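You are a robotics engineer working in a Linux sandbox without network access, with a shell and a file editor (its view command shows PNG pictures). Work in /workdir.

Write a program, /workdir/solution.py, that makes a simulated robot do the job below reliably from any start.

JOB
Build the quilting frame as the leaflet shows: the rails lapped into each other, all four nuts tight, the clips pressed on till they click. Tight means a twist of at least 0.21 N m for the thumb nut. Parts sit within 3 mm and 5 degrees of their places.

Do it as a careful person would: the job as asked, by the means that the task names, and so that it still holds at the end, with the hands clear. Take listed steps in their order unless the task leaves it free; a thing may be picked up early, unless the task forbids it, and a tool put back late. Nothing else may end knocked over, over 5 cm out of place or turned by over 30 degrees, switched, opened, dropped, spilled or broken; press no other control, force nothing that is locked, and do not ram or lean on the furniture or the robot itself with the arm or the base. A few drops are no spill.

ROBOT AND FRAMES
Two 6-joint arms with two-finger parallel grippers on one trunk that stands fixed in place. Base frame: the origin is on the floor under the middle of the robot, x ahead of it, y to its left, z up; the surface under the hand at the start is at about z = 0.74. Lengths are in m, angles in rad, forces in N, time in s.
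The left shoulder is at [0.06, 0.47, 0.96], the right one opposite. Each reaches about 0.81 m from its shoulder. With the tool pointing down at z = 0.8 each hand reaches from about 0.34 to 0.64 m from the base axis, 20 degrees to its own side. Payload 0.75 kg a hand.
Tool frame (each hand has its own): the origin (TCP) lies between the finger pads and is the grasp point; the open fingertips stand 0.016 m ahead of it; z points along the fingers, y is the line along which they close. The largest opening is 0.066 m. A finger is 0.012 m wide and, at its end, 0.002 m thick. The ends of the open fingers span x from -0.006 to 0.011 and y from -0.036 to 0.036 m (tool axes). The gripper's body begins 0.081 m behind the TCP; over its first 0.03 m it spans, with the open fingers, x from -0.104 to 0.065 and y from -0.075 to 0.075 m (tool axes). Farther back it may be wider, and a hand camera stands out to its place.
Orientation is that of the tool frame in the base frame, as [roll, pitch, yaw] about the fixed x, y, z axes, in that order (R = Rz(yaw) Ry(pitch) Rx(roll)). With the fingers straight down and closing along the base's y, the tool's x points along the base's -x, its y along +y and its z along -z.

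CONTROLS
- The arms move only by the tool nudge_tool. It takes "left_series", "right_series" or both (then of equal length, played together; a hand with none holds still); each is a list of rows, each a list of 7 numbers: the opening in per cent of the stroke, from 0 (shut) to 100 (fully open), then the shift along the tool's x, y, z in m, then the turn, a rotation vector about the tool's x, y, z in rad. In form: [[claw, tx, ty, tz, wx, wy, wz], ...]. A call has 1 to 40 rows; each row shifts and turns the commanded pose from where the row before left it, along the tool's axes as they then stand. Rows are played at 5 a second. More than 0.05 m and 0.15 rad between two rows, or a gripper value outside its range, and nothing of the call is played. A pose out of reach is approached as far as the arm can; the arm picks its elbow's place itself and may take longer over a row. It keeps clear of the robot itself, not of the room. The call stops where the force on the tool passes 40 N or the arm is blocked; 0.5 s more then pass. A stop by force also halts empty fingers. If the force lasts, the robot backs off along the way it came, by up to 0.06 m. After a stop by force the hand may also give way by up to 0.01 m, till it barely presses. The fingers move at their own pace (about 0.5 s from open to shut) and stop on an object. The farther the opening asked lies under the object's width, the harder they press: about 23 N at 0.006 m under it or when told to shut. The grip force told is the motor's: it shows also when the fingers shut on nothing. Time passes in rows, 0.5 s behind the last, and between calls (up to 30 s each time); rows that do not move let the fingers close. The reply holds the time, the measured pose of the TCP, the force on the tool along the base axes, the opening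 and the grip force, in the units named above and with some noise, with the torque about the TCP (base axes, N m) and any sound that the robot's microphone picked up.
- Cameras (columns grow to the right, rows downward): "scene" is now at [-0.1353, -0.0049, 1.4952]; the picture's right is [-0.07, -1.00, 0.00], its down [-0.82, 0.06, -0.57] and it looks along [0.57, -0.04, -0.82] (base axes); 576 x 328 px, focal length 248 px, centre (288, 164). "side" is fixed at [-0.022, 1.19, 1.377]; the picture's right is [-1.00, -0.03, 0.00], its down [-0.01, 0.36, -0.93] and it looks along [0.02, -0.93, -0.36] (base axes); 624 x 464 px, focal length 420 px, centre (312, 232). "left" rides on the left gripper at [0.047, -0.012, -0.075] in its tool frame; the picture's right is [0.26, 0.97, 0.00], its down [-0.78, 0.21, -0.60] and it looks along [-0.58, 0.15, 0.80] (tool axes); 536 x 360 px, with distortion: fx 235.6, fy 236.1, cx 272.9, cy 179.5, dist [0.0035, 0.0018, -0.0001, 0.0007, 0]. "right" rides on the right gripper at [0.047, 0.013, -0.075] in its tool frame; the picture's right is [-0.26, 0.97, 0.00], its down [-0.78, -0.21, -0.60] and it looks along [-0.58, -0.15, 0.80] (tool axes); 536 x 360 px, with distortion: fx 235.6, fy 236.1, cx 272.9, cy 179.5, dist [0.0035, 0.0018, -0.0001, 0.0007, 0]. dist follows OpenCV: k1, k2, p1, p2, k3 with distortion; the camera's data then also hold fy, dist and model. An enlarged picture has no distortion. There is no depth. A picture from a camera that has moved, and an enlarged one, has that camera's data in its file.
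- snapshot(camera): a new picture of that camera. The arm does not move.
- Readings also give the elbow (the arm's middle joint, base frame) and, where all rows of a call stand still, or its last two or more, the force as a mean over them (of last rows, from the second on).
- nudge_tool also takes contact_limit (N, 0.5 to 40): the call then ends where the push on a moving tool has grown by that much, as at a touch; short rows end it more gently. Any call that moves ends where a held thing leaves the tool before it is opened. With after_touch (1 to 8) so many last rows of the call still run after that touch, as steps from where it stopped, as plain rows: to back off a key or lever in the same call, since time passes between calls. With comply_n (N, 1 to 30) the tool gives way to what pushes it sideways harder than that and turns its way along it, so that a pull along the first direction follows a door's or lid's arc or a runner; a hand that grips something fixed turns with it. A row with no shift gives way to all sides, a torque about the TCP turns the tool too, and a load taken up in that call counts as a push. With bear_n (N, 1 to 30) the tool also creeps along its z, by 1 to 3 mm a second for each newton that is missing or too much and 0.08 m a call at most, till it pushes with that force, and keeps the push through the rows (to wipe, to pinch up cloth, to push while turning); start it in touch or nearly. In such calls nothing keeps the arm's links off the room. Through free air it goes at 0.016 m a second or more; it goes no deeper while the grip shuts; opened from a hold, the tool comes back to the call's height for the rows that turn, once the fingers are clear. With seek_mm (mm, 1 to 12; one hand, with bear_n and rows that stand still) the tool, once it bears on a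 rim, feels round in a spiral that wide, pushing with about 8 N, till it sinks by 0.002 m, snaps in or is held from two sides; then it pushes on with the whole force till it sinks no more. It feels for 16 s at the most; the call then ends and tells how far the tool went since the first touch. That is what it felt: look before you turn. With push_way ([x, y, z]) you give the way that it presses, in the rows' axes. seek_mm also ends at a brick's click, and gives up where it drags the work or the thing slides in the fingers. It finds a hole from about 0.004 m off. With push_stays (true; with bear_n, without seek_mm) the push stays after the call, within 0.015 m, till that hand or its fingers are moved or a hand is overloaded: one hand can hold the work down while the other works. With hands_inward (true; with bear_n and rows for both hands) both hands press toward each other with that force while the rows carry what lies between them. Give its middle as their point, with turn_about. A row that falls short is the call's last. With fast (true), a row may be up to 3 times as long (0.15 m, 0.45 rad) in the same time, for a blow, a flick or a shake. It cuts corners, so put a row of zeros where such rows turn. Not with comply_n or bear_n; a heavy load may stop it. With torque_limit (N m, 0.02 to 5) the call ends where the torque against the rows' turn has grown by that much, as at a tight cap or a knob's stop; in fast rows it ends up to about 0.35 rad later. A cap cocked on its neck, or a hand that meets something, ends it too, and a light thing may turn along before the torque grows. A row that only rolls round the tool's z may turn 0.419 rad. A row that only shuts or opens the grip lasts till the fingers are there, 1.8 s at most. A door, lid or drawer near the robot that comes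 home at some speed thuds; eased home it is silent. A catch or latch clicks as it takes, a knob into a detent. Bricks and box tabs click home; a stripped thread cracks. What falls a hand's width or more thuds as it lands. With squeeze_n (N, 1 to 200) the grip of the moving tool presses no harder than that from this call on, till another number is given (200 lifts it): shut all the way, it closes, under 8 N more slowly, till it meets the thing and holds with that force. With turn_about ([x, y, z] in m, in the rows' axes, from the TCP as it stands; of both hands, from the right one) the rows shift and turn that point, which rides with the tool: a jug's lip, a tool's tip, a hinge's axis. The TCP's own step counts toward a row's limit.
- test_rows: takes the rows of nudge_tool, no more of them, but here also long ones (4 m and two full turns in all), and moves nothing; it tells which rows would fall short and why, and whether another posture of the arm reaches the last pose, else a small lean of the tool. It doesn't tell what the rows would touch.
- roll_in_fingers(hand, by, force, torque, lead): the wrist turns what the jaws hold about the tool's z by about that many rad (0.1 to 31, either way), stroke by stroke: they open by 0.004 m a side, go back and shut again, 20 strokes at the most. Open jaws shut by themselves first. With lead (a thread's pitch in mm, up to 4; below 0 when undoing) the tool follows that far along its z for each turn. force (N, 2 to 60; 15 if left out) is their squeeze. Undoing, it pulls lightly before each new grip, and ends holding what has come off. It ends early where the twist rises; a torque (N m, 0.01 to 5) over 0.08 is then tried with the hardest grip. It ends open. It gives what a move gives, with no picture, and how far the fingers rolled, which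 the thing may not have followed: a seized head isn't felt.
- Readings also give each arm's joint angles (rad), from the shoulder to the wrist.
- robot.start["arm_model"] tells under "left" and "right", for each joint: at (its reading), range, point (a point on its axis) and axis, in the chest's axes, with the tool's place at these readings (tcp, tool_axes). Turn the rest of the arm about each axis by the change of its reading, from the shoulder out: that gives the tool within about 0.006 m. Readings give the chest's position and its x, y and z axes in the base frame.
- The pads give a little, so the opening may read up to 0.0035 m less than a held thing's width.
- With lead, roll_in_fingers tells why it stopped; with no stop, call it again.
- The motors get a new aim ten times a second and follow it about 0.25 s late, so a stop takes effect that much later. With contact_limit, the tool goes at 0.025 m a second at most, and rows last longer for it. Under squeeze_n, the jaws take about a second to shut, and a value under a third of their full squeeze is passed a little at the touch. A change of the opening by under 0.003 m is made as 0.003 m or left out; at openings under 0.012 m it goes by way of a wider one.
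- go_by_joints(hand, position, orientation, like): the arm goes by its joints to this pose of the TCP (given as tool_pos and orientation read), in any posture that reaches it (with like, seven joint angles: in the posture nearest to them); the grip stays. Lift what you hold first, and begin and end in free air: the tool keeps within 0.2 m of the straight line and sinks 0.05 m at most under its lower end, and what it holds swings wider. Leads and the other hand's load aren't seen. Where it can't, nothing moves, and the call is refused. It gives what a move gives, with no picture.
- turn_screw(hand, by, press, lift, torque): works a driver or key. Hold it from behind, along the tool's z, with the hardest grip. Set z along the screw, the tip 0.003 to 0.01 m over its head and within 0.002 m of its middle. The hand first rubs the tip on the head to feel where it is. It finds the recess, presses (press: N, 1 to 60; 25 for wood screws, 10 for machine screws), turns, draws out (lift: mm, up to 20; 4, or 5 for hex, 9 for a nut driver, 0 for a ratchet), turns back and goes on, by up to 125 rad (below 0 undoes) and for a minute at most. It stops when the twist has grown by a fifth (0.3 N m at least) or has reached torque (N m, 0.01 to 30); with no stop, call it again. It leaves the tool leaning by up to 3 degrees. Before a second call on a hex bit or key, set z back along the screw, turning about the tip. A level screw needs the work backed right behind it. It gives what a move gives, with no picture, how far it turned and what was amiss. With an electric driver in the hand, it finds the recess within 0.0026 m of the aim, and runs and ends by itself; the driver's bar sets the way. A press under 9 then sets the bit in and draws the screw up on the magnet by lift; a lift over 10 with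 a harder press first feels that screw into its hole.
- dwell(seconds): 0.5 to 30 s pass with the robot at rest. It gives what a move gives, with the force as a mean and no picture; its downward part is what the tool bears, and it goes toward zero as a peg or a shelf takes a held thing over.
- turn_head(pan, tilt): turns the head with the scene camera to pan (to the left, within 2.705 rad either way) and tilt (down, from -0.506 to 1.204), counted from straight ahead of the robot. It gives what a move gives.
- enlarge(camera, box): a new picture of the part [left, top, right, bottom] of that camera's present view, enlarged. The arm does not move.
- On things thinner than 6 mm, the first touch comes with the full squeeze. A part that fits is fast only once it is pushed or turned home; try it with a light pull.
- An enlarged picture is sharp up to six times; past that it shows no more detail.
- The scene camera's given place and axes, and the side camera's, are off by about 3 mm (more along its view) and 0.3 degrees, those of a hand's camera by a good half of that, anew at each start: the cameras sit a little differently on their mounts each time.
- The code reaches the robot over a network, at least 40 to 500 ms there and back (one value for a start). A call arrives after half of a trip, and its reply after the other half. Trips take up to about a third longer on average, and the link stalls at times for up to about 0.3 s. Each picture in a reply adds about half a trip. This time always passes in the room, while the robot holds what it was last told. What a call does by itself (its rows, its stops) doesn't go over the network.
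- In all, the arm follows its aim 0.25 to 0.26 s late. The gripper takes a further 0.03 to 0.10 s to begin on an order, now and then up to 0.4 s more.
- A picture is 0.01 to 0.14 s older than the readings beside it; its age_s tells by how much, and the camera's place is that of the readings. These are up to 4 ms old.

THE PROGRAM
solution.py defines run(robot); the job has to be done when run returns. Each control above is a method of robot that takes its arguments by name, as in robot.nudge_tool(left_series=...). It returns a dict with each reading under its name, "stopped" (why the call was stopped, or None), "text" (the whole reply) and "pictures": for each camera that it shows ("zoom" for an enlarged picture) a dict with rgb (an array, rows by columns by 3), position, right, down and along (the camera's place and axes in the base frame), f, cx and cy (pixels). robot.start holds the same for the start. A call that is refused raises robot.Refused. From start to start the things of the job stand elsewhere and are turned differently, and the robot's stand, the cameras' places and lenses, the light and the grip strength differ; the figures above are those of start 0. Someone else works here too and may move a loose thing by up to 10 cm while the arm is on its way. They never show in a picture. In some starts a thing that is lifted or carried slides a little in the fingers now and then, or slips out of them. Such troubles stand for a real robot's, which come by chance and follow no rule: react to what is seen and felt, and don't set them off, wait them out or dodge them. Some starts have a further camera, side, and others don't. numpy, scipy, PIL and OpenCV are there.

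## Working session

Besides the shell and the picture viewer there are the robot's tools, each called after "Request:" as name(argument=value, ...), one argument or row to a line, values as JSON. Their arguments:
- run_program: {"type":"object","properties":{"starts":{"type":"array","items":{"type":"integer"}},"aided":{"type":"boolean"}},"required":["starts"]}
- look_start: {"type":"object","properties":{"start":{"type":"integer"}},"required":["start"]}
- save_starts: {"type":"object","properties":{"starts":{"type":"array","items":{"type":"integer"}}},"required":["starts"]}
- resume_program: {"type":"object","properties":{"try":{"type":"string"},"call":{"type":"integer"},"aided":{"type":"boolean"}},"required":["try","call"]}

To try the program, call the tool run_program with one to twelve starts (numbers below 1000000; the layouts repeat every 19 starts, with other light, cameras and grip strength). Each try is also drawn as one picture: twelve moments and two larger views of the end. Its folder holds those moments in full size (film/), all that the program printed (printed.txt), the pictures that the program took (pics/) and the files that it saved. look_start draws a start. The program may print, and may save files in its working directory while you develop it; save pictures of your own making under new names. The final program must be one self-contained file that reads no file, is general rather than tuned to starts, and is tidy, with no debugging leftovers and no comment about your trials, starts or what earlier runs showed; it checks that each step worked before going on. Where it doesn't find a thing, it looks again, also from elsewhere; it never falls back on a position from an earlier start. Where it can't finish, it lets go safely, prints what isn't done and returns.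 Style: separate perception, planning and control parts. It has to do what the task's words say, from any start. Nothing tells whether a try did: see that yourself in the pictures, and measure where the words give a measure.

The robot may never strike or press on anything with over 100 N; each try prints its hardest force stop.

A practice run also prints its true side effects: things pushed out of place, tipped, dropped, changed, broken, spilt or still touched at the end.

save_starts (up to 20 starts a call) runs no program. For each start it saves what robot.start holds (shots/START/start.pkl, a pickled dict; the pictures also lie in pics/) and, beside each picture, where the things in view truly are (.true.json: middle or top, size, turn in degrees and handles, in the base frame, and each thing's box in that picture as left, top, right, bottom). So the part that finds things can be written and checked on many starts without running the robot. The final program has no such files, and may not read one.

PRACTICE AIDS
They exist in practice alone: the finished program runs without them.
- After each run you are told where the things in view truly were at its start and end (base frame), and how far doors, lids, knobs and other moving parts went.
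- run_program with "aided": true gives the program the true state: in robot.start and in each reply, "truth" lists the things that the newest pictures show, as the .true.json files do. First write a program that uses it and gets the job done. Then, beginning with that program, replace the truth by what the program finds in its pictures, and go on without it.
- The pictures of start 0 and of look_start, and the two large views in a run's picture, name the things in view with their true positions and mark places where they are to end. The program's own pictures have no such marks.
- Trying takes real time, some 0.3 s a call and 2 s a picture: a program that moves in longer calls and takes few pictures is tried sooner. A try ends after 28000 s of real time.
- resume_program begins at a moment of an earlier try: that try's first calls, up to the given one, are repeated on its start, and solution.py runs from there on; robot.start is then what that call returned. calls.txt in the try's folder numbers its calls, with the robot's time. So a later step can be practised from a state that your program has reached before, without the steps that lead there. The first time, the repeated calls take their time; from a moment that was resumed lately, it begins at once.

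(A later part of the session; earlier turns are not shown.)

```bash
cd /workdir; cat src/38_*.py src/40_*.py src/42_*.py
```

```text
class Overview:
    """Pictures from one place, laid onto the table's plane and sorted by material."""

    CELL, FAR_LEFT, SHAPE = 0.002, np.array([0.92, 0.7]), (370, 730)
    # Log of red by green, of green by blue and of green, each less that of the table top: mean and spread.
    MATERIALS = [("table", (0, 0.01, -0.03), (0.035, 0.045, 0.2)), ("table", (0.06, 0.09, -0.4), (0.035, 0.045, 0.2)),
                 ("white", (0.13, 0.18, -0.03), (0.04, 0.05, 0.17)), ("white", (0.08, 0.1, 0.3), (0.04, 0.05, 0.17)),
                 ("tray", (0.17, 0.32, 0.1), (0.04, 0.055, 0.22)), ("felt", (-0.03, 0.12, -0.9), (0.05, 0.09, 0.3)),
                 ("plate", (0.41, 0.57, -0.45), (0.045, 0.07, 0.27)), ("wood", (0.31, 0.45, 0), (0.045, 0.07, 0.25)),
                 ("brass", (0.35, 1.1, -0.15), (0.08, 0.2, 0.4)), ("teal", (-0.6, 0.08, -0.15), (0.14, 0.1, 0.4)),
                 ("black", (0.09, 0.13, -0.95), (0.06, 0.09, 0.25))]

    def __init__(self, views):
        self.eye = views[0].eye
        self.ground = self.point(np.stack(np.meshgrid(np.arange(self.SHAPE[1]), np.arange(self.SHAPE[0])), -1))
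        total, weights = 0, 1e-9
        for view in views:
            pixels = view.project(self.ground).astype(np.float32)
            weight = cv2.remap(ndimage.distance_transform_cdt(np.pad(view.free(), 1))[1:-1, 1:-1].astype(np.float32),
                               pixels, None, cv2.INTER_NEAREST) * (view.depth(self.ground) > 0.02)
            total = total + weight[..., None] * cv2.remap(view.smooth, pixels, None, cv2.INTER_LINEAR)
            weights = weights + weight
        self.rgb, self.seen = total / weights[..., None], weights > 1.5
        colours = np.log(self.rgb + 4) @ np.array([[1, 0, 0], [-1, 1, 1], [0, -1, 0]])
        colours -= self.table_colour(colours[self.seen][::41])
        self.shares = {}
        for name, mean, width in self.MATERIALS:
            self.shares[name] = self.shares.get(name, 0) + (1 + np.sum(((colours - mean) / width) ** 2, -1) / 6) ** -4.5
        total = sum(self.shares.values()) + 1e-4
        self.shares = {name: (share / total * self.seen).astype(np.float32) for name, share in self.shares.items()}

    @staticmethod
    def table_colour(colours):
        """The commonest greyish colour."""
        greys = colours[(np.abs(colours[:, 0]) < 0.2) & (np.abs(colours[:, 1] - 0.1) < 0.25) & (colours[:, 2] > 4)]
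        if not len(greys):
            return np.zeros(3)
        tried = greys[::1 + len(greys) // 200]
        alike = np.abs((greys - tried[:, None]) / [0.03, 0.04, 0.3]).max(axis=2) < 1
        return greys[alike[alike.sum(axis=1).argmax()]].mean(axis=0)

    def point(self, cells, height=TABLE):
        """The points at a height that show in these cells (column, row)."""
        flat = self.FAR_LEFT - np.asarray(cells)[..., ::-1] * self.CELL
        ground = np.concatenate([flat, np.full_like(flat[..., :1], TABLE)], -1)
        return self.eye + (ground - self.eye) * (self.eye[2] - height) / (self.eye[2] - TABLE)

    def cell(self, points):
        ground = self.eye + (points - self.eye) * (self.eye[2] - TABLE) / (self.eye[2] - points[..., 2:])
        return (self.FAR_LEFT - ground[..., :2])[..., ::-1] / self.CELL

    def cover(self, body):
        """The cells that a body hides."""
        mask = np.zeros(self.SHAPE, np.uint8)
        points = apply(body.pose(), body.kind.cloud(size(body.kind.extent) / 5))
        cv2.fillConvexPoly(mask, cv2.convexHull(self.cell(points[points[:, 2] < self.eye[2] - 0.02]).round().astype(np.int32)), 1)
        return cv2.dilate(mask, np.ones((3, 3))) > 0

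    def erase(self, cells, materials=None):
        for material in materials or self.shares:
            self.shares[material][cells] = 0

    def find_easel(self):
        """The pose of the leaflet's easel, from the near edge of the largest white patch."""
        white = cv2.morphologyEx((self.shares["white"] > 0.5).astype(np.uint8), cv2.MORPH_CLOSE, np.ones((5, 5)))
        outlines, _ = cv2.findContours(cv2.morphologyEx(white, cv2.MORPH_OPEN, np.ones((7, 23))), cv2.RETR_EXTERNAL,
                                       cv2.CHAIN_APPROX_SIMPLE)
        patches = [outline for outline in outlines if cv2.contourArea(outline) > 500 and outline[..., 1].min() < 20]
        if not patches:
            raise Trouble("the leaflet isn't seen")
        corners = self.point(cv2.approxPolyDP(cv2.convexHull(np.vstack(patches)), 2, True)[:, 0])
        a, b = max(zip(corners, np.roll(corners, 1, 0)), key=lambda ends: ends[0][1] - ends[1][1])
        axes = rotation(Z * (heading(a - b) - np.pi / 2))
        foot = corners[(corners - a) @ axes[:, 0] < 0.06] @ axes
        return pose(axes @ [a @ axes[:, 0] - 0.005, (foot[:, 1].min() + foot[:, 1].max()) / 2, TABLE],
                    axes @ rotation(Y * 22 * DEG)) @ pose(X * EASEL.extent[0] / 2)

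    def match(self, kind, likeness, T, cell):
        """Shifts a pose round a cell till its outline best parts the kind's materials from the rest; gives a score too."""
        points, _, normals = kind.hull.outline(apply(inverse(T), self.eye), 0.003)
        weights = np.sum(np.abs(normals @ normals[::3].T) ** 8 + 1e-3, axis=1) ** -0.4
        half, reach = int(size(kind.extent) / self.CELL * 0.55) + 12, int(kind.extent.max() / 2 / self.CELL)
        stencil = np.zeros((2 * half + 1,) * 2, np.float32)
        for offset, weight in ((-0.006, 0.5), (-0.002, 0.5), (0.002, -0.3), (0.005, -0.5)):
            columns, rows = (self.cell(apply(T, points + offset * normals)) - cell + half).round().astype(int).clip(0, 2 * half).T
            np.add.at(stencil, (rows, columns), weight * weights / weights.sum())
        window = cv2.getRectSubPix(likeness, [2 * (half + reach) + 1] * 2, [float(c) for c in cell])
        covering = np.zeros((2 * reach + 1,) * 2, np.uint8)
        cv2.fillConvexPoly(covering, cv2.convexHull((np.add(cell, reach) - self.cell(apply(T, points))).astype(np.int32)), 1)
        _, score, _, best = cv2.minMaxLoc(cv2.matchTemplate(window, stencil, cv2.TM_CCORR), covering)
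        return score, shifted(T, self.point(np.add(cell, best) - reach, T[2, 3]) - self.point(cell, T[2, 3]))

    def likeness(self, kind):
        return sum(weight * self.shares[material] for material, weight in kind.materials.items())

    def poses_at(self, kind, rests, cell):
        """For each rest the best score and pose of a thing that covers a cell."""
        likeness, poses = self.likeness(kind), []
        for rest in rests:
            foot = self.point(cell, TABLE + np.abs(rest[2]) @ kind.extent / 2) * [1, 1, 0] + Z * TABLE
            yaws = [0] if kind.round and abs(rest[2, 2]) > 0.5 else spread(np.pi, min(0.2, 0.009 / kind.extent.max()))
            poses.append(max((self.match(kind, likeness, kind.resting(foot, yaw, rest), cell) for yaw in yaws), key=first))
        return poses

    def find(self, kind, rests, places):
        """The places at which a thing seems to lie, the likeliest first: for each a score and a pose in every rest."""
        blur = np.sqrt(kind.extent[1] * size(kind.extent)) / 8 / self.CELL
        density, found = cv2.GaussianBlur(self.likeness(kind), (0, 0), blur), []
        for _ in range(places):
            _, peak, _, cell = cv2.minMaxLoc(density)
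            if peak < 0.2:
                break
            found.append(self.poses_at(kind, rests, cell))
            corners = cv2.convexHull(self.cell(apply(max(found[-1], key=first)[1], kind.cloud())).astype(np.int32))
            cv2.fillConvexPoly(density, corners, 0)
            cv2.polylines(density, [corners], True, 0, 7)
            cv2.circle(density, cell, 7, 0, -1)
        return sorted(found, key=lambda poses: -max(map(first, poses)))


class Cameras:
    """Takes pictures of places in the room."""

    def __init__(self, robot, belief):
        self.robot, self.head = robot, Head(belief)
        self.hands = {name: Hand(belief, name, robot.start) for name in ("left", "right")}
        self.lenses = dict(robot.start["pictures"])

    def aim_head(self, point):
        way = np.subtract(point, self.lenses["scene"]["position"])
        self.robot.turn_head(pan=float(heading(way)), tilt=float(np.arctan2(-way[2], size(way[:2]))))
        self.whole(self.head)

    def whole(self, owner):
        picture = self.lenses[owner.name] = self.robot.snapshot(camera=owner.name)["pictures"][owner.name]
        owner.read_picture(picture)
        return View(picture, owner, list(self.hands.values()))

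    def close_up(self, owner, points, margin):
        """An enlarged picture that holds the points with a margin, in m."""
        lens, points = View(self.lenses[owner.name], owner), np.atleast_2d(points)
        pixels, border = lens.project(points), margin * lens.focal / np.maximum(lens.depth(points), 0.03)[:, None]
        low, high = (pixels - border).min(0).clip(0, lens.shape), (pixels + border).max(0).clip(0, lens.shape)
        half = lens.shape / 2 * np.clip(((high - low) / lens.shape).max(), 1 / 6, 0.98)
        centre = np.clip((low + high) / 2, half, lens.shape - half)
        picture = self.robot.enlarge(camera=owner.name, box=[*(centre - half).tolist(), *(centre + half).tolist()])
        owner.read_picture(picture["pictures"]["zoom"])
        return View(picture["pictures"]["zoom"], owner, list(self.hands.values()))

    def overview(self):
        """Overlapping pictures of all of the table that the arms can reach."""
        rows = [((0.19, 0.5), (-0.72, -0.24, 0.2, 0.66)), ((0.48, 0.86), (-0.72, -0.24, 0.2, 0.66))]
        return [self.close_up(self.head, [(x, y, TABLE) for x in xs for y in pair], 0.02)
                for xs, ys in rows for pair in zip(ys, ys[1:])]


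class Scene:
    """All that is known of the table and the things on it."""

    def __init__(self):
        self.belief = Belief()
        self.base = Body(self.belief, BASE)
        self.parts = [Body(self.belief, kind) for kind, count in KIT.items() for _ in range(count)]
        self.platform = Fixture(PLATFORM, pose((0.08, 0, TABLE)))
        self.table, self.trays, self.easel, self.phantoms = None, [], None, []

    def known(self):
        return [body for body in [self.base, *self.parts] if body.known and (self.base.known or body.parent is not self.base)]

    def loose(self, kind=None):
        return [body for body in self.parts if body.known and body.parent is None and kind in (None, body.kind)]

    def mounted(self, *kinds):
        return [body for body in self.parts if body.known and body.parent is self.base and body.kind in kinds]

    def things(self):
        return [*self.known(), *self.trays, self.platform, self.easel]

    def on_table(self, points, margin):
        return np.all((points[..., :2] > self.table[0] + margin) & (points[..., :2] < self.table[1] - margin), axis=-1)

    def levels(self, points, more=(), margin=0.0):
        """The height of the table, a tray, the base plate or a further thing under each point, or within a margin of it."""
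        levels = np.full(points.shape[:-1], TABLE)
        for thing in [*self.trays, *[self.base] * self.base.known, *more]:
            top, T = thing.kind.solids[0], thing.pose()
            inside = np.all(np.abs(apply(inverse(T), points)[..., :2]) < top.high[:2] + margin, axis=-1)
            levels[inside] = T[2, 3] + top.high[2]
        return levels

    def lay(self, body, T, shift, turn, eye=None):
        """Notes that a body lies loose within mm and degrees of a pose, or of where that pose shows from an eye."""
        middle = apply(T, body.kind.middle)
        way = Z if eye is None else (eye - middle) / (eye - middle)[2]
        bottom = middle[2] - np.abs(T[2, :3]) @ body.kind.extent / 2
        points = apply(T, body.kind.cloud()) + way * (TABLE + 0.008 - bottom)
        levels = [TABLE] if body is self.base else [self.levels(points, margin=margin) for margin in (-0.004, 0.004)]
        low, high = np.min(levels), np.max(levels)
        level, rise, tip = (high, 0.5, 0.3) if high == low else (0.3 * low + 0.7 * high, 4, 8)
        if body.kind is WASHER and eye is not None:     # it may sit on a peg's collar
            level, rise = level + 0.006, 3
        tips = tip * np.minimum(1, 0.04 / (np.abs(T[[1, 0], :3]) @ body.kind.extent))
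        body.put(shifted(T, way * (level - bottom)), doubt([shift, shift, rise], [*tips, turn]))

    def fit(self, view, bodies=None):
        """Fits the known things, or some of them, to a picture; gives the evidence."""
        view.locate()
        bodies = bodies or self.known()
        others = [body for body in self.known() if body not in bodies]
        return fit_view(self.belief, view, bodies, others, isinstance(view.owner, Hand)) if bodies else Evidence()

    def fit_all(self, views):
        evidence = Evidence()
        for view in views:
            evidence.add(self.fit(view))
        return evidence

    def find_among(self, body, parent, poses, sigmas, views):
        """Gives a body the one of some poses on a parent that the pictures bear out best; tells whether they do."""
        before, trials = self.belief.save(), []
        for T in poses:
            self.belief.restore(before)
            body.put(parent.pose() @ T, sigmas, parent)
            trials.append((self.fit_all(views).share(body), body.anchor, self.belief.save()))
            if trials[-1][0] > 0.8:
                break
        share, body.anchor, after = max(trials, key=first)
        self.belief.restore(after)
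        return share > 0.55

    def track(self, view, watched):
        """Like fit, but a watched body that isn't where it should be is sought in ever wider surroundings."""
        before = self.belief.save()
        evidence, after = self.fit(view), self.belief.save()
        for body, scale in itertools.product(watched, (1, 3)):
            if evidence.share(body, 1) < 0.7:
                self.belief.restore(before)
                body.loosen(scale * body.freedom())
                loosened, trial = self.belief.save(), self.fit(view)
                if trial.share(body) > max(0.55, evidence.share(body) + 0.15) and trial.amount(body) > 6 + 2 * scale:
                    evidence, before, after = trial, loosened, self.belief.save()
        self.belief.restore(after)
        return evidence

    def find_furniture(self, overview):
        bare = ndimage.binary_opening(overview.shares["table"] > 0.5, np.ones((7, 7))) & ~overview.cover(self.platform)
        if not bare.any():
            raise Trouble("the table isn't seen")
        self.table = np.percentile(overview.ground[bare, :2], [0.3, 99.7], axis=0) + [[-0.008], [0.008]]
        overview.erase(~self.on_table(overview.ground, 0.01))
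        furniture = [Fixture(EASEL, overview.find_easel())]
        for kind in (PARTS_TRAY, RAIL_TRAY):
            overview.erase(overview.cover(furniture[-1]))
            places = overview.find(kind, kind.rests, 2)
            if not places:
                raise Trouble(f"the {kind.name} isn't seen")
            T = places[0][0][1]
            furniture.append(Fixture(kind, pose(T[:3, 3], rotation(Z * wrap(heading(T[:3, 0]), np.pi)))))
        self.easel, *self.trays = furniture

    def survey(self, views):
        """Checks the base and the loose things against pictures from one place, and looks in them for missing ones."""
        fresh = self.easel is None
        if fresh:
            self.find_furniture(Overview(views))
        self.base.loosen(self.base.freedom() / 3)
        evidence = self.fit_all(views)
        for body in self.loose():
            if evidence.share(body, 1) < 0.55:
                body.lose()
        self.base.known = evidence.share(self.base) > 0.65
        self.search(views, fallen=not fresh)

    def search(self, views, fallen=True):
        """Looks for the missing things in pictures from one place."""
        overview = Overview(views)
        overview.erase(~self.on_table(overview.ground, 0.005) | overview.cover(self.easel))
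        for kind in [BASE, *KIT]:
            missing = [body for body in [self.base, *self.parts] if body.kind is kind and not body.known]
            if missing:
                for body in self.known() * (kind is not BASE):
                    overview.erase(overview.cover(body), ["plate"] if body is self.base else None)
                places = overview.find(kind, kind.rests if fallen else kind.rests[:1], 2 * len(missing) + 4)
                for needed, poses in itertools.product((0.8, 0.55), places):
                    if missing and self.confirm(missing[-1], poses, views, needed):
                        missing.pop().doubtful = fallen

    def reconsider(self, body, wholes, close_ups):
        """Finds from several sides in which rest a loose body lies, or how it leans; tells whether the pictures show it."""
        kind, middle, starts, trials, random = body.kind, body.middle(), [], [], np.random.default_rng(0)
        for overview in (Overview([view]) for view in wholes):
            for other in self.loose(kind):
                overview.erase(overview.cover(other) & (other is not body))
            starts += [(T, overview.eye) for _, T in overview.poses_at(kind, kind.rests, overview.cell(middle).round().astype(int))]
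        for T, eye in starts:
            self.lay(body, T, 3, 6 * min(1, 0.08 / kind.extent[0]), eye)
            trials.append((self.refine(body, close_ups) + 0.04, body.pose()))
        while len(trials) < 200 and max(map(first, trials)) < 1 - len(trials) / 1000:
            _, T = sorted(trials, key=first)[int(len(trials) * (1 - random.random() ** 3))]
            guess = moved(T @ pose(kind.middle), random.normal(0, kind.doubt(T, 2, 5))) @ pose(-kind.middle)
            body.put(guess, kind.doubt(T, 3, 4))
            trials.append((self.refine(body, random.permutation(close_ups)), body.pose()))
        self.trials = trials
        share, T = max(trials, key=first)
        body.put(kind.levelled(T), kind.doubt(T, 1, 0.7))
        return share > 0.6

    def refine(self, body, views):
        """Fits one body to pictures from several sides, whose places aren't quite known; gives the share found of its outline."""
        for _ in range(2):
            evidence = Evidence()
            for view in views:
                body.loosen(body.kind.doubt(body.pose(), 0.5, 0.3))
                evidence.add(self.fit(view, [body]))
            body.put(body.pose(), body.kind.doubt(body.pose(), 0.7, 0.7))
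        return evidence.amount(body) / (evidence.sought[body] + 5)

    def confirm(self, body, poses, views, needed):
        """Gives a missing body the one of these poses that the picture's edges bear out best, if any."""
        score, T = max(poses, key=first)
        middle = apply(T, body.kind.middle)
        view = max(views, key=lambda v: np.minimum(v.project(middle), v.shape - v.project(middle)).min())
        refuted = sum(kind is body.kind and size((point - middle)[:2]) < 0.015 for kind, point in self.phantoms)
        if score < 0.25 or refuted > 1 or any(other.covers(view.eye, middle) for other in self.loose()):
            return False
        before, former, trials = self.belief.save(), body.anchor, []
        for score, T in poses:
            self.belief.restore(before)
            T = max(T @ body.kind.symmetries, key=lambda S: S[:3, 0] @ former[:3, 0]) if body is self.base else T
            self.lay(body, T, 3, 6 * min(1, 0.08 / body.kind.extent[0]), view.eye)
            share = self.fit(view, [body, *(part for part in self.known() if part.parent is body)]).share(body)
            trials.append((share + 0.3 * score + 0.03 * (T[2, 2] > 0.9), share, body.anchor, self.belief.save()))
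        _, share, anchor, after = max(trials, key=first)
        body.known = share > needed
        body.anchor = anchor if body.known else former
        self.belief.restore(after if body.known else before)
        return body.known
```

```bash
cd /workdir; cat src/50_*.py
```

```text
# ======================================================================================
# Planning
# ======================================================================================

class Seat:
    """A part's place on the base.

    Its gates are the heights above it at which the part has to fit over something; put on loosely, it stays `rise` above it.
    It is pressed on with up to `push` newtons.
    """

    def __init__(self, kind, at, gates, yaw=0, rise=0, push=0):
        self.kind, self.place = kind, pose(np.multiply(at, MM), rotation(Z * yaw * DEG))
        self.gates, self.entry, self.rise = np.multiply(gates, MM), gates[0] * MM, rise * MM
        self.push, self.body, self.clicked, self.done = push, None, False, False

    def perches(self):
        """The poses in which its part may have come to rest, also with one end higher than the other."""
        rises = list(dict.fromkeys([self.rise, 0, self.rise / 2, *self.gates[::-1]]))
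        if self.kind.round:
            return [shifted(self.place, Z * rise) for rise in rises]
        length = size(self.kind.marks[0] - self.kind.marks[1])
        return [shifted(self.place @ pose(axes=rotation(Y * (a - b) / length)), Z * (a + b) / 2)
                for a, b in itertools.product(rises, repeat=2)]


def leaflet():
    """The seats, step by step."""
    return [[Seat(LEG, (x, y, 20), (94, 76)) for x, y in CORNERS],
            [Seat(LONG_RAIL, (0, y, 80), (34, 16)) for y in (-75, 75)],
            [Seat(SHORT_RAIL, (x, 0, 80), (26, 16, 8), 90) for x in (-110, 110)],
            [Seat(WASHER, (x, y, 96), (18,)) for x, y in CORNERS],
            [Seat(NUT, (x, y, 101), (13,), rise=7.5) for x, y in CORNERS],
            [Seat(CLIP, (x, y, 82), (14,), yaw, 3, 30) for x, y, yaw in ((0, 75, 0), (0, -75, 0), (110, 0, 90), (-110, 0, 90))]]


def grip_pose(point, depth, tilt, facing=0):
    """The tool's pose with a point so deep inside its pads' lowest edge, leaning with the camera underneath."""
    axes = rotation(Z * facing) @ rotation(Y * (np.pi - tilt))
    on_pads = [2.5 * MM + max(0, 5 * MM - depth) * np.clip(tilt / (25 * DEG), -1, 1), 0, 0.016 - depth]
    return pose(point - axes @ on_pads, axes)


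class Grips:
    """Ways to hold a thing: the tool's poses in its axes, for each of its symmetries, and their costs.

    A spot is a point and its depth in the pads, in mm, a cost, and the thing's axis along which the fingers close.
    """

    def __init__(self, symmetries, spots, tilts=(-25, -12, 0, 10, 20, 28, 35, 41, 46, 51, 56)):
        self.poses = symmetries[:, None] @ np.array([
            pose(np.multiply(point, MM), rotation(swing(Y, axis))) @ grip_pose(0 * X, depth * MM, tilt * DEG)
            for point, depth, _, axis in spots for tilt in tilts])
        self.costs = np.repeat([spot[2] for spot in spots], len(tilts))


GRIPS = {LEG: Grips(LEG.symmetries, [((0, 0, 53), 7, 0, Y)]),
         LONG_RAIL: Grips(LONG_RAIL.symmetries, [((x, 0, 9.5), 6.5, (x / 50) ** 2, Y) for x in (-50, -25, 0, 25, 50)]),
         SHORT_RAIL: Grips(SHORT_RAIL.symmetries, [((x, 0, 9.5), 6.5, (x / 36) ** 2, Y) for x in (-36, -18, 0, 18, 36)]),
         WASHER: Grips(WASHER.symmetries, [((0, 0, 2.5), 4, 0, Y), ((0, 0, 3), 2, 0.5, Y)]),
         NUT: Grips(NUT.symmetries, [((0, 0, 10.5), 4.5, 0, Y)]),
         CLIP: Grips(CLIP.symmetries, [((0, 0, 11), 6, 0, Y)]),
         BASE: Grips(NUT.symmetries, [((0, 0, 55), 14, 0, Y)])}
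RAIL_SPOTS = [((0, 0, 8), 5, 0, Y), ((0, 0, 8), 3, 0, Z), ((0, 0, 8), 3, 0, -Z)]
ALL_ROUND = {kind: Grips(CLIP.symmetries, spots, range(0, 360, 15)) for kind, spots in {
    LEG: [((0, 0, 8), 6, 0, Y), ((0, 0, 52), 6, 0, Y), ((0, 0, 30), 7, 3, Z), ((0, 0, 30), 7, 3, -Z)],
    LONG_RAIL: RAIL_SPOTS,
    SHORT_RAIL: RAIL_SPOTS,
    WASHER: [((0, 0, 2.5), 3, 0, Y)],
    NUT: [((0, 0, 9), 5, 0, Y)],
    CLIP: [((0, 0, 8.5), 5, 0, Y), ((0, -11, 13), 5, 0.5, X), ((0, 11, 13), 5, 0.5, X)]}.items()}
FINGER_ROOM = 0.014


def span(kind, hold=pose()):
    """The width of a thing between the fingers; the base is held by a stud."""
    return 0.008 if kind is BASE else kind.extent[np.argmax(np.abs(hold[:3, 1]))]


def leaning(tools):
    return 0.4 * np.arccos(np.clip(-tools[..., 2, 2], -1, 1)) ** 2


def hand_cloud(opening):
    """Points on the hand, and the room that each should have."""
    sections = np.array([[(-2, 0, 16), (7.5, 0, 16), (7.5, 3.5, 16), (-2, 3.5, 16)],
                         [(-25, 6, -46), (27, 6, -46), (24, 30, -46), (-20, 30, -46)]]) * MM
    finger = np.vstack([sections[0] + share * (sections[1] - sections[0]) for share in (0, 0.1, 0.25, 0.42, 0.6, 0.8, 1)])
    points = on_fingers(finger, opening)
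    for block in Hand.HOUSING:
        lines = [np.linspace(a, b, 2 + int((b - a) / step)) for a, b, step in zip(block.low, block.high, (0.022, 0.022, 1))]
        points.append(np.stack(np.meshgrid(*lines), -1).reshape(-1, 3))
    points = np.vstack(points)
    return points, np.interp(-points[:, 2], [-0.016, 0.07], [0.004, 0.014])


def room(points, things, within=0.02):
    """How far each point is from the nearest of some things, as far as that lies within a bound."""
    free = np.full(points.shape[:-1], within)
    for thing in things:
        T = thing.pose()
        solids = thing.kind.solids if thing.kind not in KIT else [thing.kind.hull]
        low, high = thing.kind.bounds(T)
        near = points[..., 2] < high[2] + within
        near[near] = np.all((points[near, :2] > low[:2] - within) & (points[near, :2] < high[:2] + within), axis=-1)
        if near.any():
            local = apply(inverse(T), points[near])
            free[near] = np.min([free[near], *(solid.distance(local) for solid in solids)], axis=0)
    return free


def apply_all(poses, points):
    return points @ np.swapaxes(poses[..., :3, :3], -1, -2) + poses[..., None, :3, 3]


class Planner:
    """Chooses hands, grips, places and paths. The lower a cost, the better; an infinite one can't be done."""

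    CLEAR_HEIGHT = 0.88
    APPROACH = 0.085

    def __init__(self, scene, hands):
        self.scene, self.hands, self.failures = scene, hands, []

    def strain(self, hand, tools):
        """The cost of postures in which the arm moves inexactly."""
        kinematics = hand.kinematics
        q = kinematics.solve(tools)
        elbow, wrist = q[..., 2] - kinematics.lean, q[..., 4]
        cost = ((1 - elbow).clip(0) / 0.38) ** 3 + ((0.6 - wrist).clip(0) / 0.3) ** 2 + 0.03 * q[..., 5] ** 2
        return np.where((kinematics.slack(q) > 0.05) & (elbow > 0.4), cost, np.inf), q

    def crowding(self, tools, opening, body):
        """The cost of coming near the table or other things than the body that is handled."""
        cloud, wanted = hand_cloud(opening)
        points = apply_all(tools, cloud)
        raised = points + Z * np.interp(wanted, [0.004, 0.008], [0.003, 0])[:, None]    # fingertips may skim a top
        free = np.minimum(room(raised, [thing for thing in self.scene.things() if thing is not body]), raised[..., 2] - TABLE)
        lack = (1 - free / wanted).max(axis=-1).clip(0)
        return np.where((wanted - free).max(axis=-1) < 0.011, 5 * lack ** 2, np.inf)

    def handling(self, hand, tools, body, rise, thorough=True):
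        """The cost of taking or leaving a body with the tool at these poses, with the ways in and out."""
        cost, q = self.strain(hand, tools)
        able = np.isfinite(cost) & (tools[..., 2, 2] < -0.2)
        if not thorough or not able.any():
            return np.where(able, cost + leaning(tools), np.inf)
        tools, q, worst = tools[able], q[able], cost[able]
        behind = [tools @ pose(-Z * self.APPROACH * share) for share in (0.4, 1)]
        for other, weight in zip([pose(Z * rise) @ tools, *behind], (1, 0.5, 0.3)):
            strain, posture = self.strain(hand, other)
            worst = np.maximum(worst, np.where(np.abs(posture - q).max(axis=-1) < 1, weight * strain, np.inf))
        worst += np.max([self.crowding(T, span(body.kind) + FINGER_ROOM, body) for T in (tools, behind[0])], axis=0)
        for T in self.failures:
            same_place = np.linalg.norm(tools[:, :3, 3] - T[:3, 3], axis=1) < 0.025
            worst += same_place * np.exp(2 * (np.sum(tools[:, :3, :3] * T[:3, :3], axis=(1, 2)) - 3))
        cost[able], cost[~able] = worst + leaning(tools), np.inf
        return cost

    def holds(self, body, grips, places, rise, thorough=True):
        """For each place, hand and grip the least cost of handling the body there, and the symmetry that gives it."""
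        tools = places[..., None, None, :, :] @ grips.poses
        costs = np.stack([self.handling(hand, tools, body, rise, thorough) for hand in self.hands], -3)
        return costs.min(axis=-2) + grips.costs / 2, costs.argmin(axis=-2)

    def rough_holds(self, body, grips, places):
        """For each of many places the costs of all holds, regardless of what is in the way."""
        costs = [self.holds(body, grips, places[k:k + 30], 0, False)[0] for k in range(0, len(places), 30)]
        return np.vstack(costs).reshape(len(places), -1)

    def best_hold(self, body):
        """The hand and the tool's pose, in a body's axes, with which it is best reached where it is."""
        costs, symmetries = self.holds(body, GRIPS[body.kind], body.pose(), 0.05)
        hand, grip = best = np.unravel_index(np.argmin(costs), costs.shape)
        if costs[best] == np.inf:
            raise Trouble(f"the {body.kind.name} is out of reach")
        return self.hands[hand], GRIPS[body.kind].poses[symmetries[best], grip]

    def nearest_hand(self, point):
        return min(self.hands, key=lambda hand: size(hand.kinematics.shoulder - point))

    def stations(self, body):
        """Free places on which a body stands firmly, and their costs."""
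        kind, base, rails = body.kind, self.scene.base.pose(), self.scene.mounted(LONG_RAIL, SHORT_RAIL)
        steps = np.arange(-20, 21)
        spots = apply(base, np.stack(np.meshgrid(steps * STUDS[0, 0] / 4, steps * STUDS[0, 1] / 3, 0), -1).reshape(-1, 3))
        spots = spots[self.scene.on_table(spots, 0.04) & (spots[:, 0] < 0.62) & (np.abs(spots[:, 1]) < 0.33)]
        yaws = heading(base[:3, 0]) + np.arange(0, 1 if kind.round else 180, 15) * DEG
        places = np.array([pose(spot, rotation(Z * yaw)) for spot in spots for yaw in yaws])
        foot = np.unique(kind.cloud(0.003 + kind.extent[0] / 40) * [1, 1, 0], axis=0)
        sole = np.min([solid.distance(foot + Z * MM) for solid in kind.solids], axis=0) < 0.1 * MM
        quarters = np.all(foot[:, None, :2] * np.sign(CORNERS) > 0.12 * kind.extent[:2], axis=2)
        points = apply_all(places, foot)
        places[:, 2, 3] = self.scene.levels(points, rails, 0.008).max(axis=1)
        borne = sole & (self.scene.levels(points, rails, -0.003) > places[:, 2, 3:] - 2 * MM)
        things = [thing for thing in self.scene.things() if thing is not body]
        free = room(apply_all(places, foot + Z * 0.02), things).min(axis=1)
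        good = (borne @ quarters).all(axis=1) & (free > 0.008) & self.scene.on_table(points, -0.03).all(axis=1)
        if not good.any():
            raise Trouble(f"there is no room to put the {kind.name} down")
        return places[good], (2.5 + 30 * (0.02 - free) + 1 - borne.sum(axis=1) / sole.sum())[good]

    def turning_stations(self, body):
        """Stations at which a body lies in any rest, or leans so little that it tips upright, and their costs."""
        kind, random = body.kind, np.random.default_rng(len(self.failures))
        leans = {NUT: [25 * Y], CLIP: [35 * X, 38 * Y], LONG_RAIL: [42 * X], SHORT_RAIL: [42 * X]}.get(kind, [])
        attitudes = [(R, 0) for R in kind.rests] + [(rotation(side * lean * DEG), 1) for lean in leans for side in (-1, 1)]
        places, fees = self.stations(body)
        fees += 20 * (0.08 - room(places[:, :3, 3] + Z * 0.09, [self.scene.base, *self.scene.mounted(*KIT)], 0.08))
        fees += self.rough_holds(body, GRIPS[kind], places).min(axis=1)
        chosen = random.choice(np.argsort(fees)[:1 + len(fees) // 2], 200)
        spins = random.uniform(0, 2 * np.pi, 200) if kind.round else random.integers(2, size=200) * np.pi
        return (np.array([kind.resting(T[:3, 3], heading(T[:3, 0]) + spin, R)
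                          for T, spin in zip(places[chosen], spins) for R, _ in attitudes]),
                np.array([fee + extra for fee in fees[chosen] for _, extra in attitudes]))

    def route(self, body, seat, direct=False):
        """The cheapest way of a loose body to a seat, if need be by stations, where hand and grip may change.

        Gives its cost and its first stage: the hand, the tool's pose in the body's axes, and the station if any.
        """
        kind, goal, rise = body.kind, shifted(self.scene.base.pose() @ seat.place, Z * 0.004)[None], seat.entry + 0.015
        stage = self.first_stage(body, GRIPS[kind], goal, np.zeros(1), np.ones(1, bool), rise)
        if direct or stage[0] < 3.5:
            return stage
        if kind.upright(body.pose()):
            places, fees = self.stations(body)
            fees = np.append(0, fees)
            stage = self.first_stage(body, GRIPS[kind], np.vstack([goal, places]), fees, fees == 0, rise)
            if stage[0] < 12:
                return stage
        places, fees = self.turning_stations(body)
        return min(stage, self.first_stage(body, ALL_ROUND[kind], places, fees, kind.upright(places), 0.04), key=first)

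    def candidates(self, seat):
        """The loose parts that suit a seat: first any that lie in the way on the base, then the easiest."""
        def rank(body):
            return room(body.middle()[None], [self.scene.base], 0.04)[0] > 0.035, self.route(body, seat, True)[0]

        return sorted(self.scene.loose(seat.kind), key=rank)

    def ease(self, seat):
        return -min([self.route(body, seat, True)[0] for body in self.scene.loose(seat.kind)], default=0)

    def first_stage(self, body, grips, places, fees, goals, rise):
        """Finds the cheapest chain of up to three places that ends at a goal; they are checked only as they are chosen."""
        start, symmetries = self.holds(body, grips, body.pose(), 0.04)
        costs, checked = self.rough_holds(body, grips, places), np.zeros(len(places), bool)
        while True:
            onward = [np.where(goals, fees, np.inf)]
            for _ in range(2):
                onward.append(fees + np.where(goals, 0, (costs + (costs + onward[-1][:, None]).min(axis=0)).min(axis=1)))
            chain = []
            while len(chain) < 3 and not goals[chain].any():
                taking = costs[chain[-1]] if chain else start.ravel()
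                chain.append(np.argmin((taking + costs).min(axis=1) + onward[2 - len(chain)]))
            totals = start + costs[chain[0]].reshape(start.shape) + onward[2][chain[0]]
            if checked[chain].all() or totals.min() == np.inf:
                hand, grip = best = np.unravel_index(np.argmin(totals), totals.shape)
                station = places[chain[0]] if fees[chain[0]] else None
                return totals[best], self.hands[hand], grips.poses[symmetries[best], grip], station
            for k in chain:
                costs[k], checked[k] = self.holds(body, grips, places[k], rise if goals[k] else 0.04)[0].ravel(), True

    def placing(self, hand, body, places, rise, fees=0):
        """The best of some places for a held body, turned as suits the arm."""
        poses = np.reshape(places, (-1, 1, 4, 4)) @ body.kind.symmetries
        costs = np.reshape(fees, (-1, 1)) + np.vstack([
            self.handling(hand, pose(Z * 0.004) @ poses[k:k + 30] @ inverse(body.local()), body, rise)
            for k in range(0, len(poses), 30)])
        if not np.isfinite(costs).any():
            raise Trouble(f"the {body.kind.name} can't be put down as it is held")
        return poses[np.unravel_index(np.argmin(costs), costs.shape)]

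    def stroke(self, nut):
        """The hand and the tool's poses, in a nut's axes, for the best clockwise stroke."""
        grips, best = GRIPS[NUT], (-np.inf, None, None)
        spins = np.array([pose(axes=rotation(-Z * angle * DEG)) for angle in np.arange(0, 360, 7.5)])
        for hand, grip in itertools.product(self.hands, grips.poses[0]):
            tools = nut.pose() @ spins @ grip
            costs, q = self.handling(hand, tools, nut, 0.01) + leaning(tools), hand.kinematics.solve(tools)
            costs[np.abs(q - np.roll(q, 1, 0)).max(axis=1) > 0.5] = np.inf
            for begin, count in itertools.product(np.flatnonzero(np.isfinite(costs)), (5, 7, 9, 13, 17, 25)):
                arc = (begin + np.arange(count)) % len(spins)
                best = max(best, (1.5 * np.log(count) - costs[arc].max(), hand, spins[arc] @ grip), key=first)
        if best[1] is None:
            raise Trouble("no hand can turn the nut")
        return best[1:]

    def remoteness(self, places):
        """The cost of building with the base at these poses: small parts come from the right, rails from the left."""
        def stretch(hand, points, lean=0.0):
            return ((np.linalg.norm((points - hand.kinematics.shoulder)[..., :2], axis=-1) - lean - 0.49).clip(0) / 0.055) ** 3

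        studs = apply_all(places, STUDS)
        middles, ways = (studs + np.roll(studs, 1, -2)) / 2, unit(studs - np.roll(studs, 1, -2))
        (left_clip, left_rail), (right_clip, right_rail) = [
            [np.minimum(stretch(hand, middles + lean * ways), stretch(hand, middles - lean * ways)) for lean in (0.11, 0.15)]
            for hand in self.hands]
        return np.sum(2 * stretch(self.hands[1], studs, 0.14) + np.minimum(right_clip, left_clip + 4)
                      + np.minimum(left_rail, right_rail + 2), axis=-1)

    def work_place(self, first_heading):
        """A place within better reach to which the base can be slid, turned but little from how it first stood; or None."""
        T = self.scene.base.pose()
        grid = np.meshgrid(np.arange(-0.2, 0.04, 0.008), np.arange(-0.1, 0.1, 0.008), np.arange(-24, 25, 3) * DEG)
        steps = np.vstack([np.zeros(3), np.stack(grid, -1).reshape(-1, 3)])

        def slid(share, chosen):
            places = np.tile(T, (len(chosen), 1, 1))
            places[:, :3, :3] = Rotation.from_rotvec(share * steps[chosen] * Z).as_matrix() @ T[:3, :3]
            places[:, :2, 3] += share * steps[chosen, :2]
            return places

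        ends = slid(1, np.arange(len(steps)))
        overhang = (max(self.scene.table[0, 0] + 0.015, 0.255) - apply_all(ends, STUDS)[..., 0]).clip(0)
        turn = wrap(heading(T[:3, 0]) + steps[:, 2] - first_heading)
        costs = self.remoteness(ends) + np.sum((overhang / 0.018) ** 3, axis=1) + 8 * np.linalg.norm(steps * [1, 1, 0.2], axis=1)
        for clip in self.scene.loose(CLIP):     # the fingers' rack needs room beside it
            rack = apply(clip.pose(), np.linspace(-0.075 * Y, 0.075 * Y, 7))
            gaps = np.linalg.norm((apply_all(ends, STUDS)[:, :, None] - rack)[..., :2], axis=-1).min(axis=(1, 2))
            costs += ((0.055 - gaps).clip(0) / 0.01) ** 2
        better = np.flatnonzero((costs < costs[0] - 3) & (np.abs(turn) < 23 * DEG))
        things = self.scene.trays + self.scene.loose() + [self.scene.easel, self.scene.platform]
        rim = np.unique(BASE.cloud(0.02) * [1, 1, 0], axis=0)
        rim = rim[(np.abs(rim[:, :2]) > BASE.extent[:2] / 2 - MM).any(axis=1)] + Z * 0.004
        present = room(apply(T, rim), things).min()
        for share in np.linspace(1, 0.1, 10):
            free = room(apply_all(slid(share, better), rim), things).min(axis=1)
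            better = better[free > min(0.01, present - 2 * MM + 0.02 * share)]
        return ends[better[np.argmin(costs[better])]] if len(better) else None

    def stud_holds(self, goal):
        """For each hand the tool's pose, in the base's axes, at one of the two nearest studs."""
        base, grips = self.scene.base, GRIPS[BASE]
        near = sorted(STUDS * [1, 1, 0], key=lambda stud: apply(base.pose(), stud)[0])[:2]
        near.sort(key=lambda stud: -apply(base.pose(), stud)[1])
        chosen = []
        for hand, stud, other in zip(self.hands, near, near[::-1]):
            holds = pose(stud) @ grips.poses
            costs = sum(self.handling(hand, tools, base, 0.07) + self.crowding(tools, 0.05, None) + leaning(tools)
                        for tools in (base.pose() @ holds, goal @ holds))
            inward = (apply_all(holds, hand_cloud(0.05)[0]) - stud) @ unit(other - stud)
            costs[inward.max(axis=-1) > size(other - stud) / 2 - 0.008] = np.inf
            if not np.isfinite(costs).any():
                raise Trouble("the base's studs can't be gripped")
            chosen.append(holds[np.unravel_index(np.argmin(costs), costs.shape)])
        return chosen

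    def lookout(self, hand):
        """The pose in which an idle hand waits, with its camera on the work."""
        side = np.sign(hand.kinematics.shoulder[1])
        return grip_pose(np.array([0.43, 0.55 * side, 1.0]), 0, 55 * DEG, -83 * DEG * side)

    def vantages(self, hand, target, distance=0.31):
        """Poses of the tool from which its camera sees a point, each from another side."""
        outward, found = heading(target - hand.kinematics.shoulder), []
        for facing, tilt in np.array([(0, -10), (40, 10), (-40, 0), (0, 20), (70, -20), (-70, -20)]) * DEG:
            T = grip_pose(target, 0, tilt, outward + facing)
            T = shifted(T, target - apply(T @ hand.mount, Z * distance))
            if self.strain(hand, T)[0] < 1:
                found.append(T)
        return found

    def path(self, hand, start, goal, load=None):
        """Postures from start to goal, with the shoulder raised as far as hand and load need to clear everything."""
        cloud = hand_cloud(0.066)[0]
        cloud = cloud if load is None else np.vstack([cloud, apply(load.local(), load.kind.cloud(0.03))])
        shares = np.linspace(0, 1, 25)
        postures, lifts = start + shares[:, None] * (goal - start), np.zeros(len(shares))
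        for k, q in enumerate(postures):
            while lifts[k] < 0.7:
                points = apply(hand.kinematics.forward(q - lifts[k] * np.eye(6)[1]), cloud)
                easel = room(points, [self.scene.easel] if self.scene.easel else [], 0.03).min()
                if points[:, 2].min() > self.CLEAR_HEIGHT and easel > 0.02:
                    break
                lifts[k] += 0.02
        postures[:, 1] -= ndimage.uniform_filter1d(ndimage.maximum_filter1d(lifts, 5), 5)
        postures = np.vstack([start, postures, goal])
        lengths = np.append(0, np.cumsum(np.linalg.norm(np.diff(postures, axis=0) * [1, 1.2, 0.7, 0.45, 0.45, 0.45], axis=1)))
        eased = (1 - np.cos(np.linspace(0, np.pi, 4 + int(lengths[-1] / 0.05))[1:])) / 2
        return np.transpose([np.interp(eased * lengths[-1], lengths, joint) for joint in postures.T])
```

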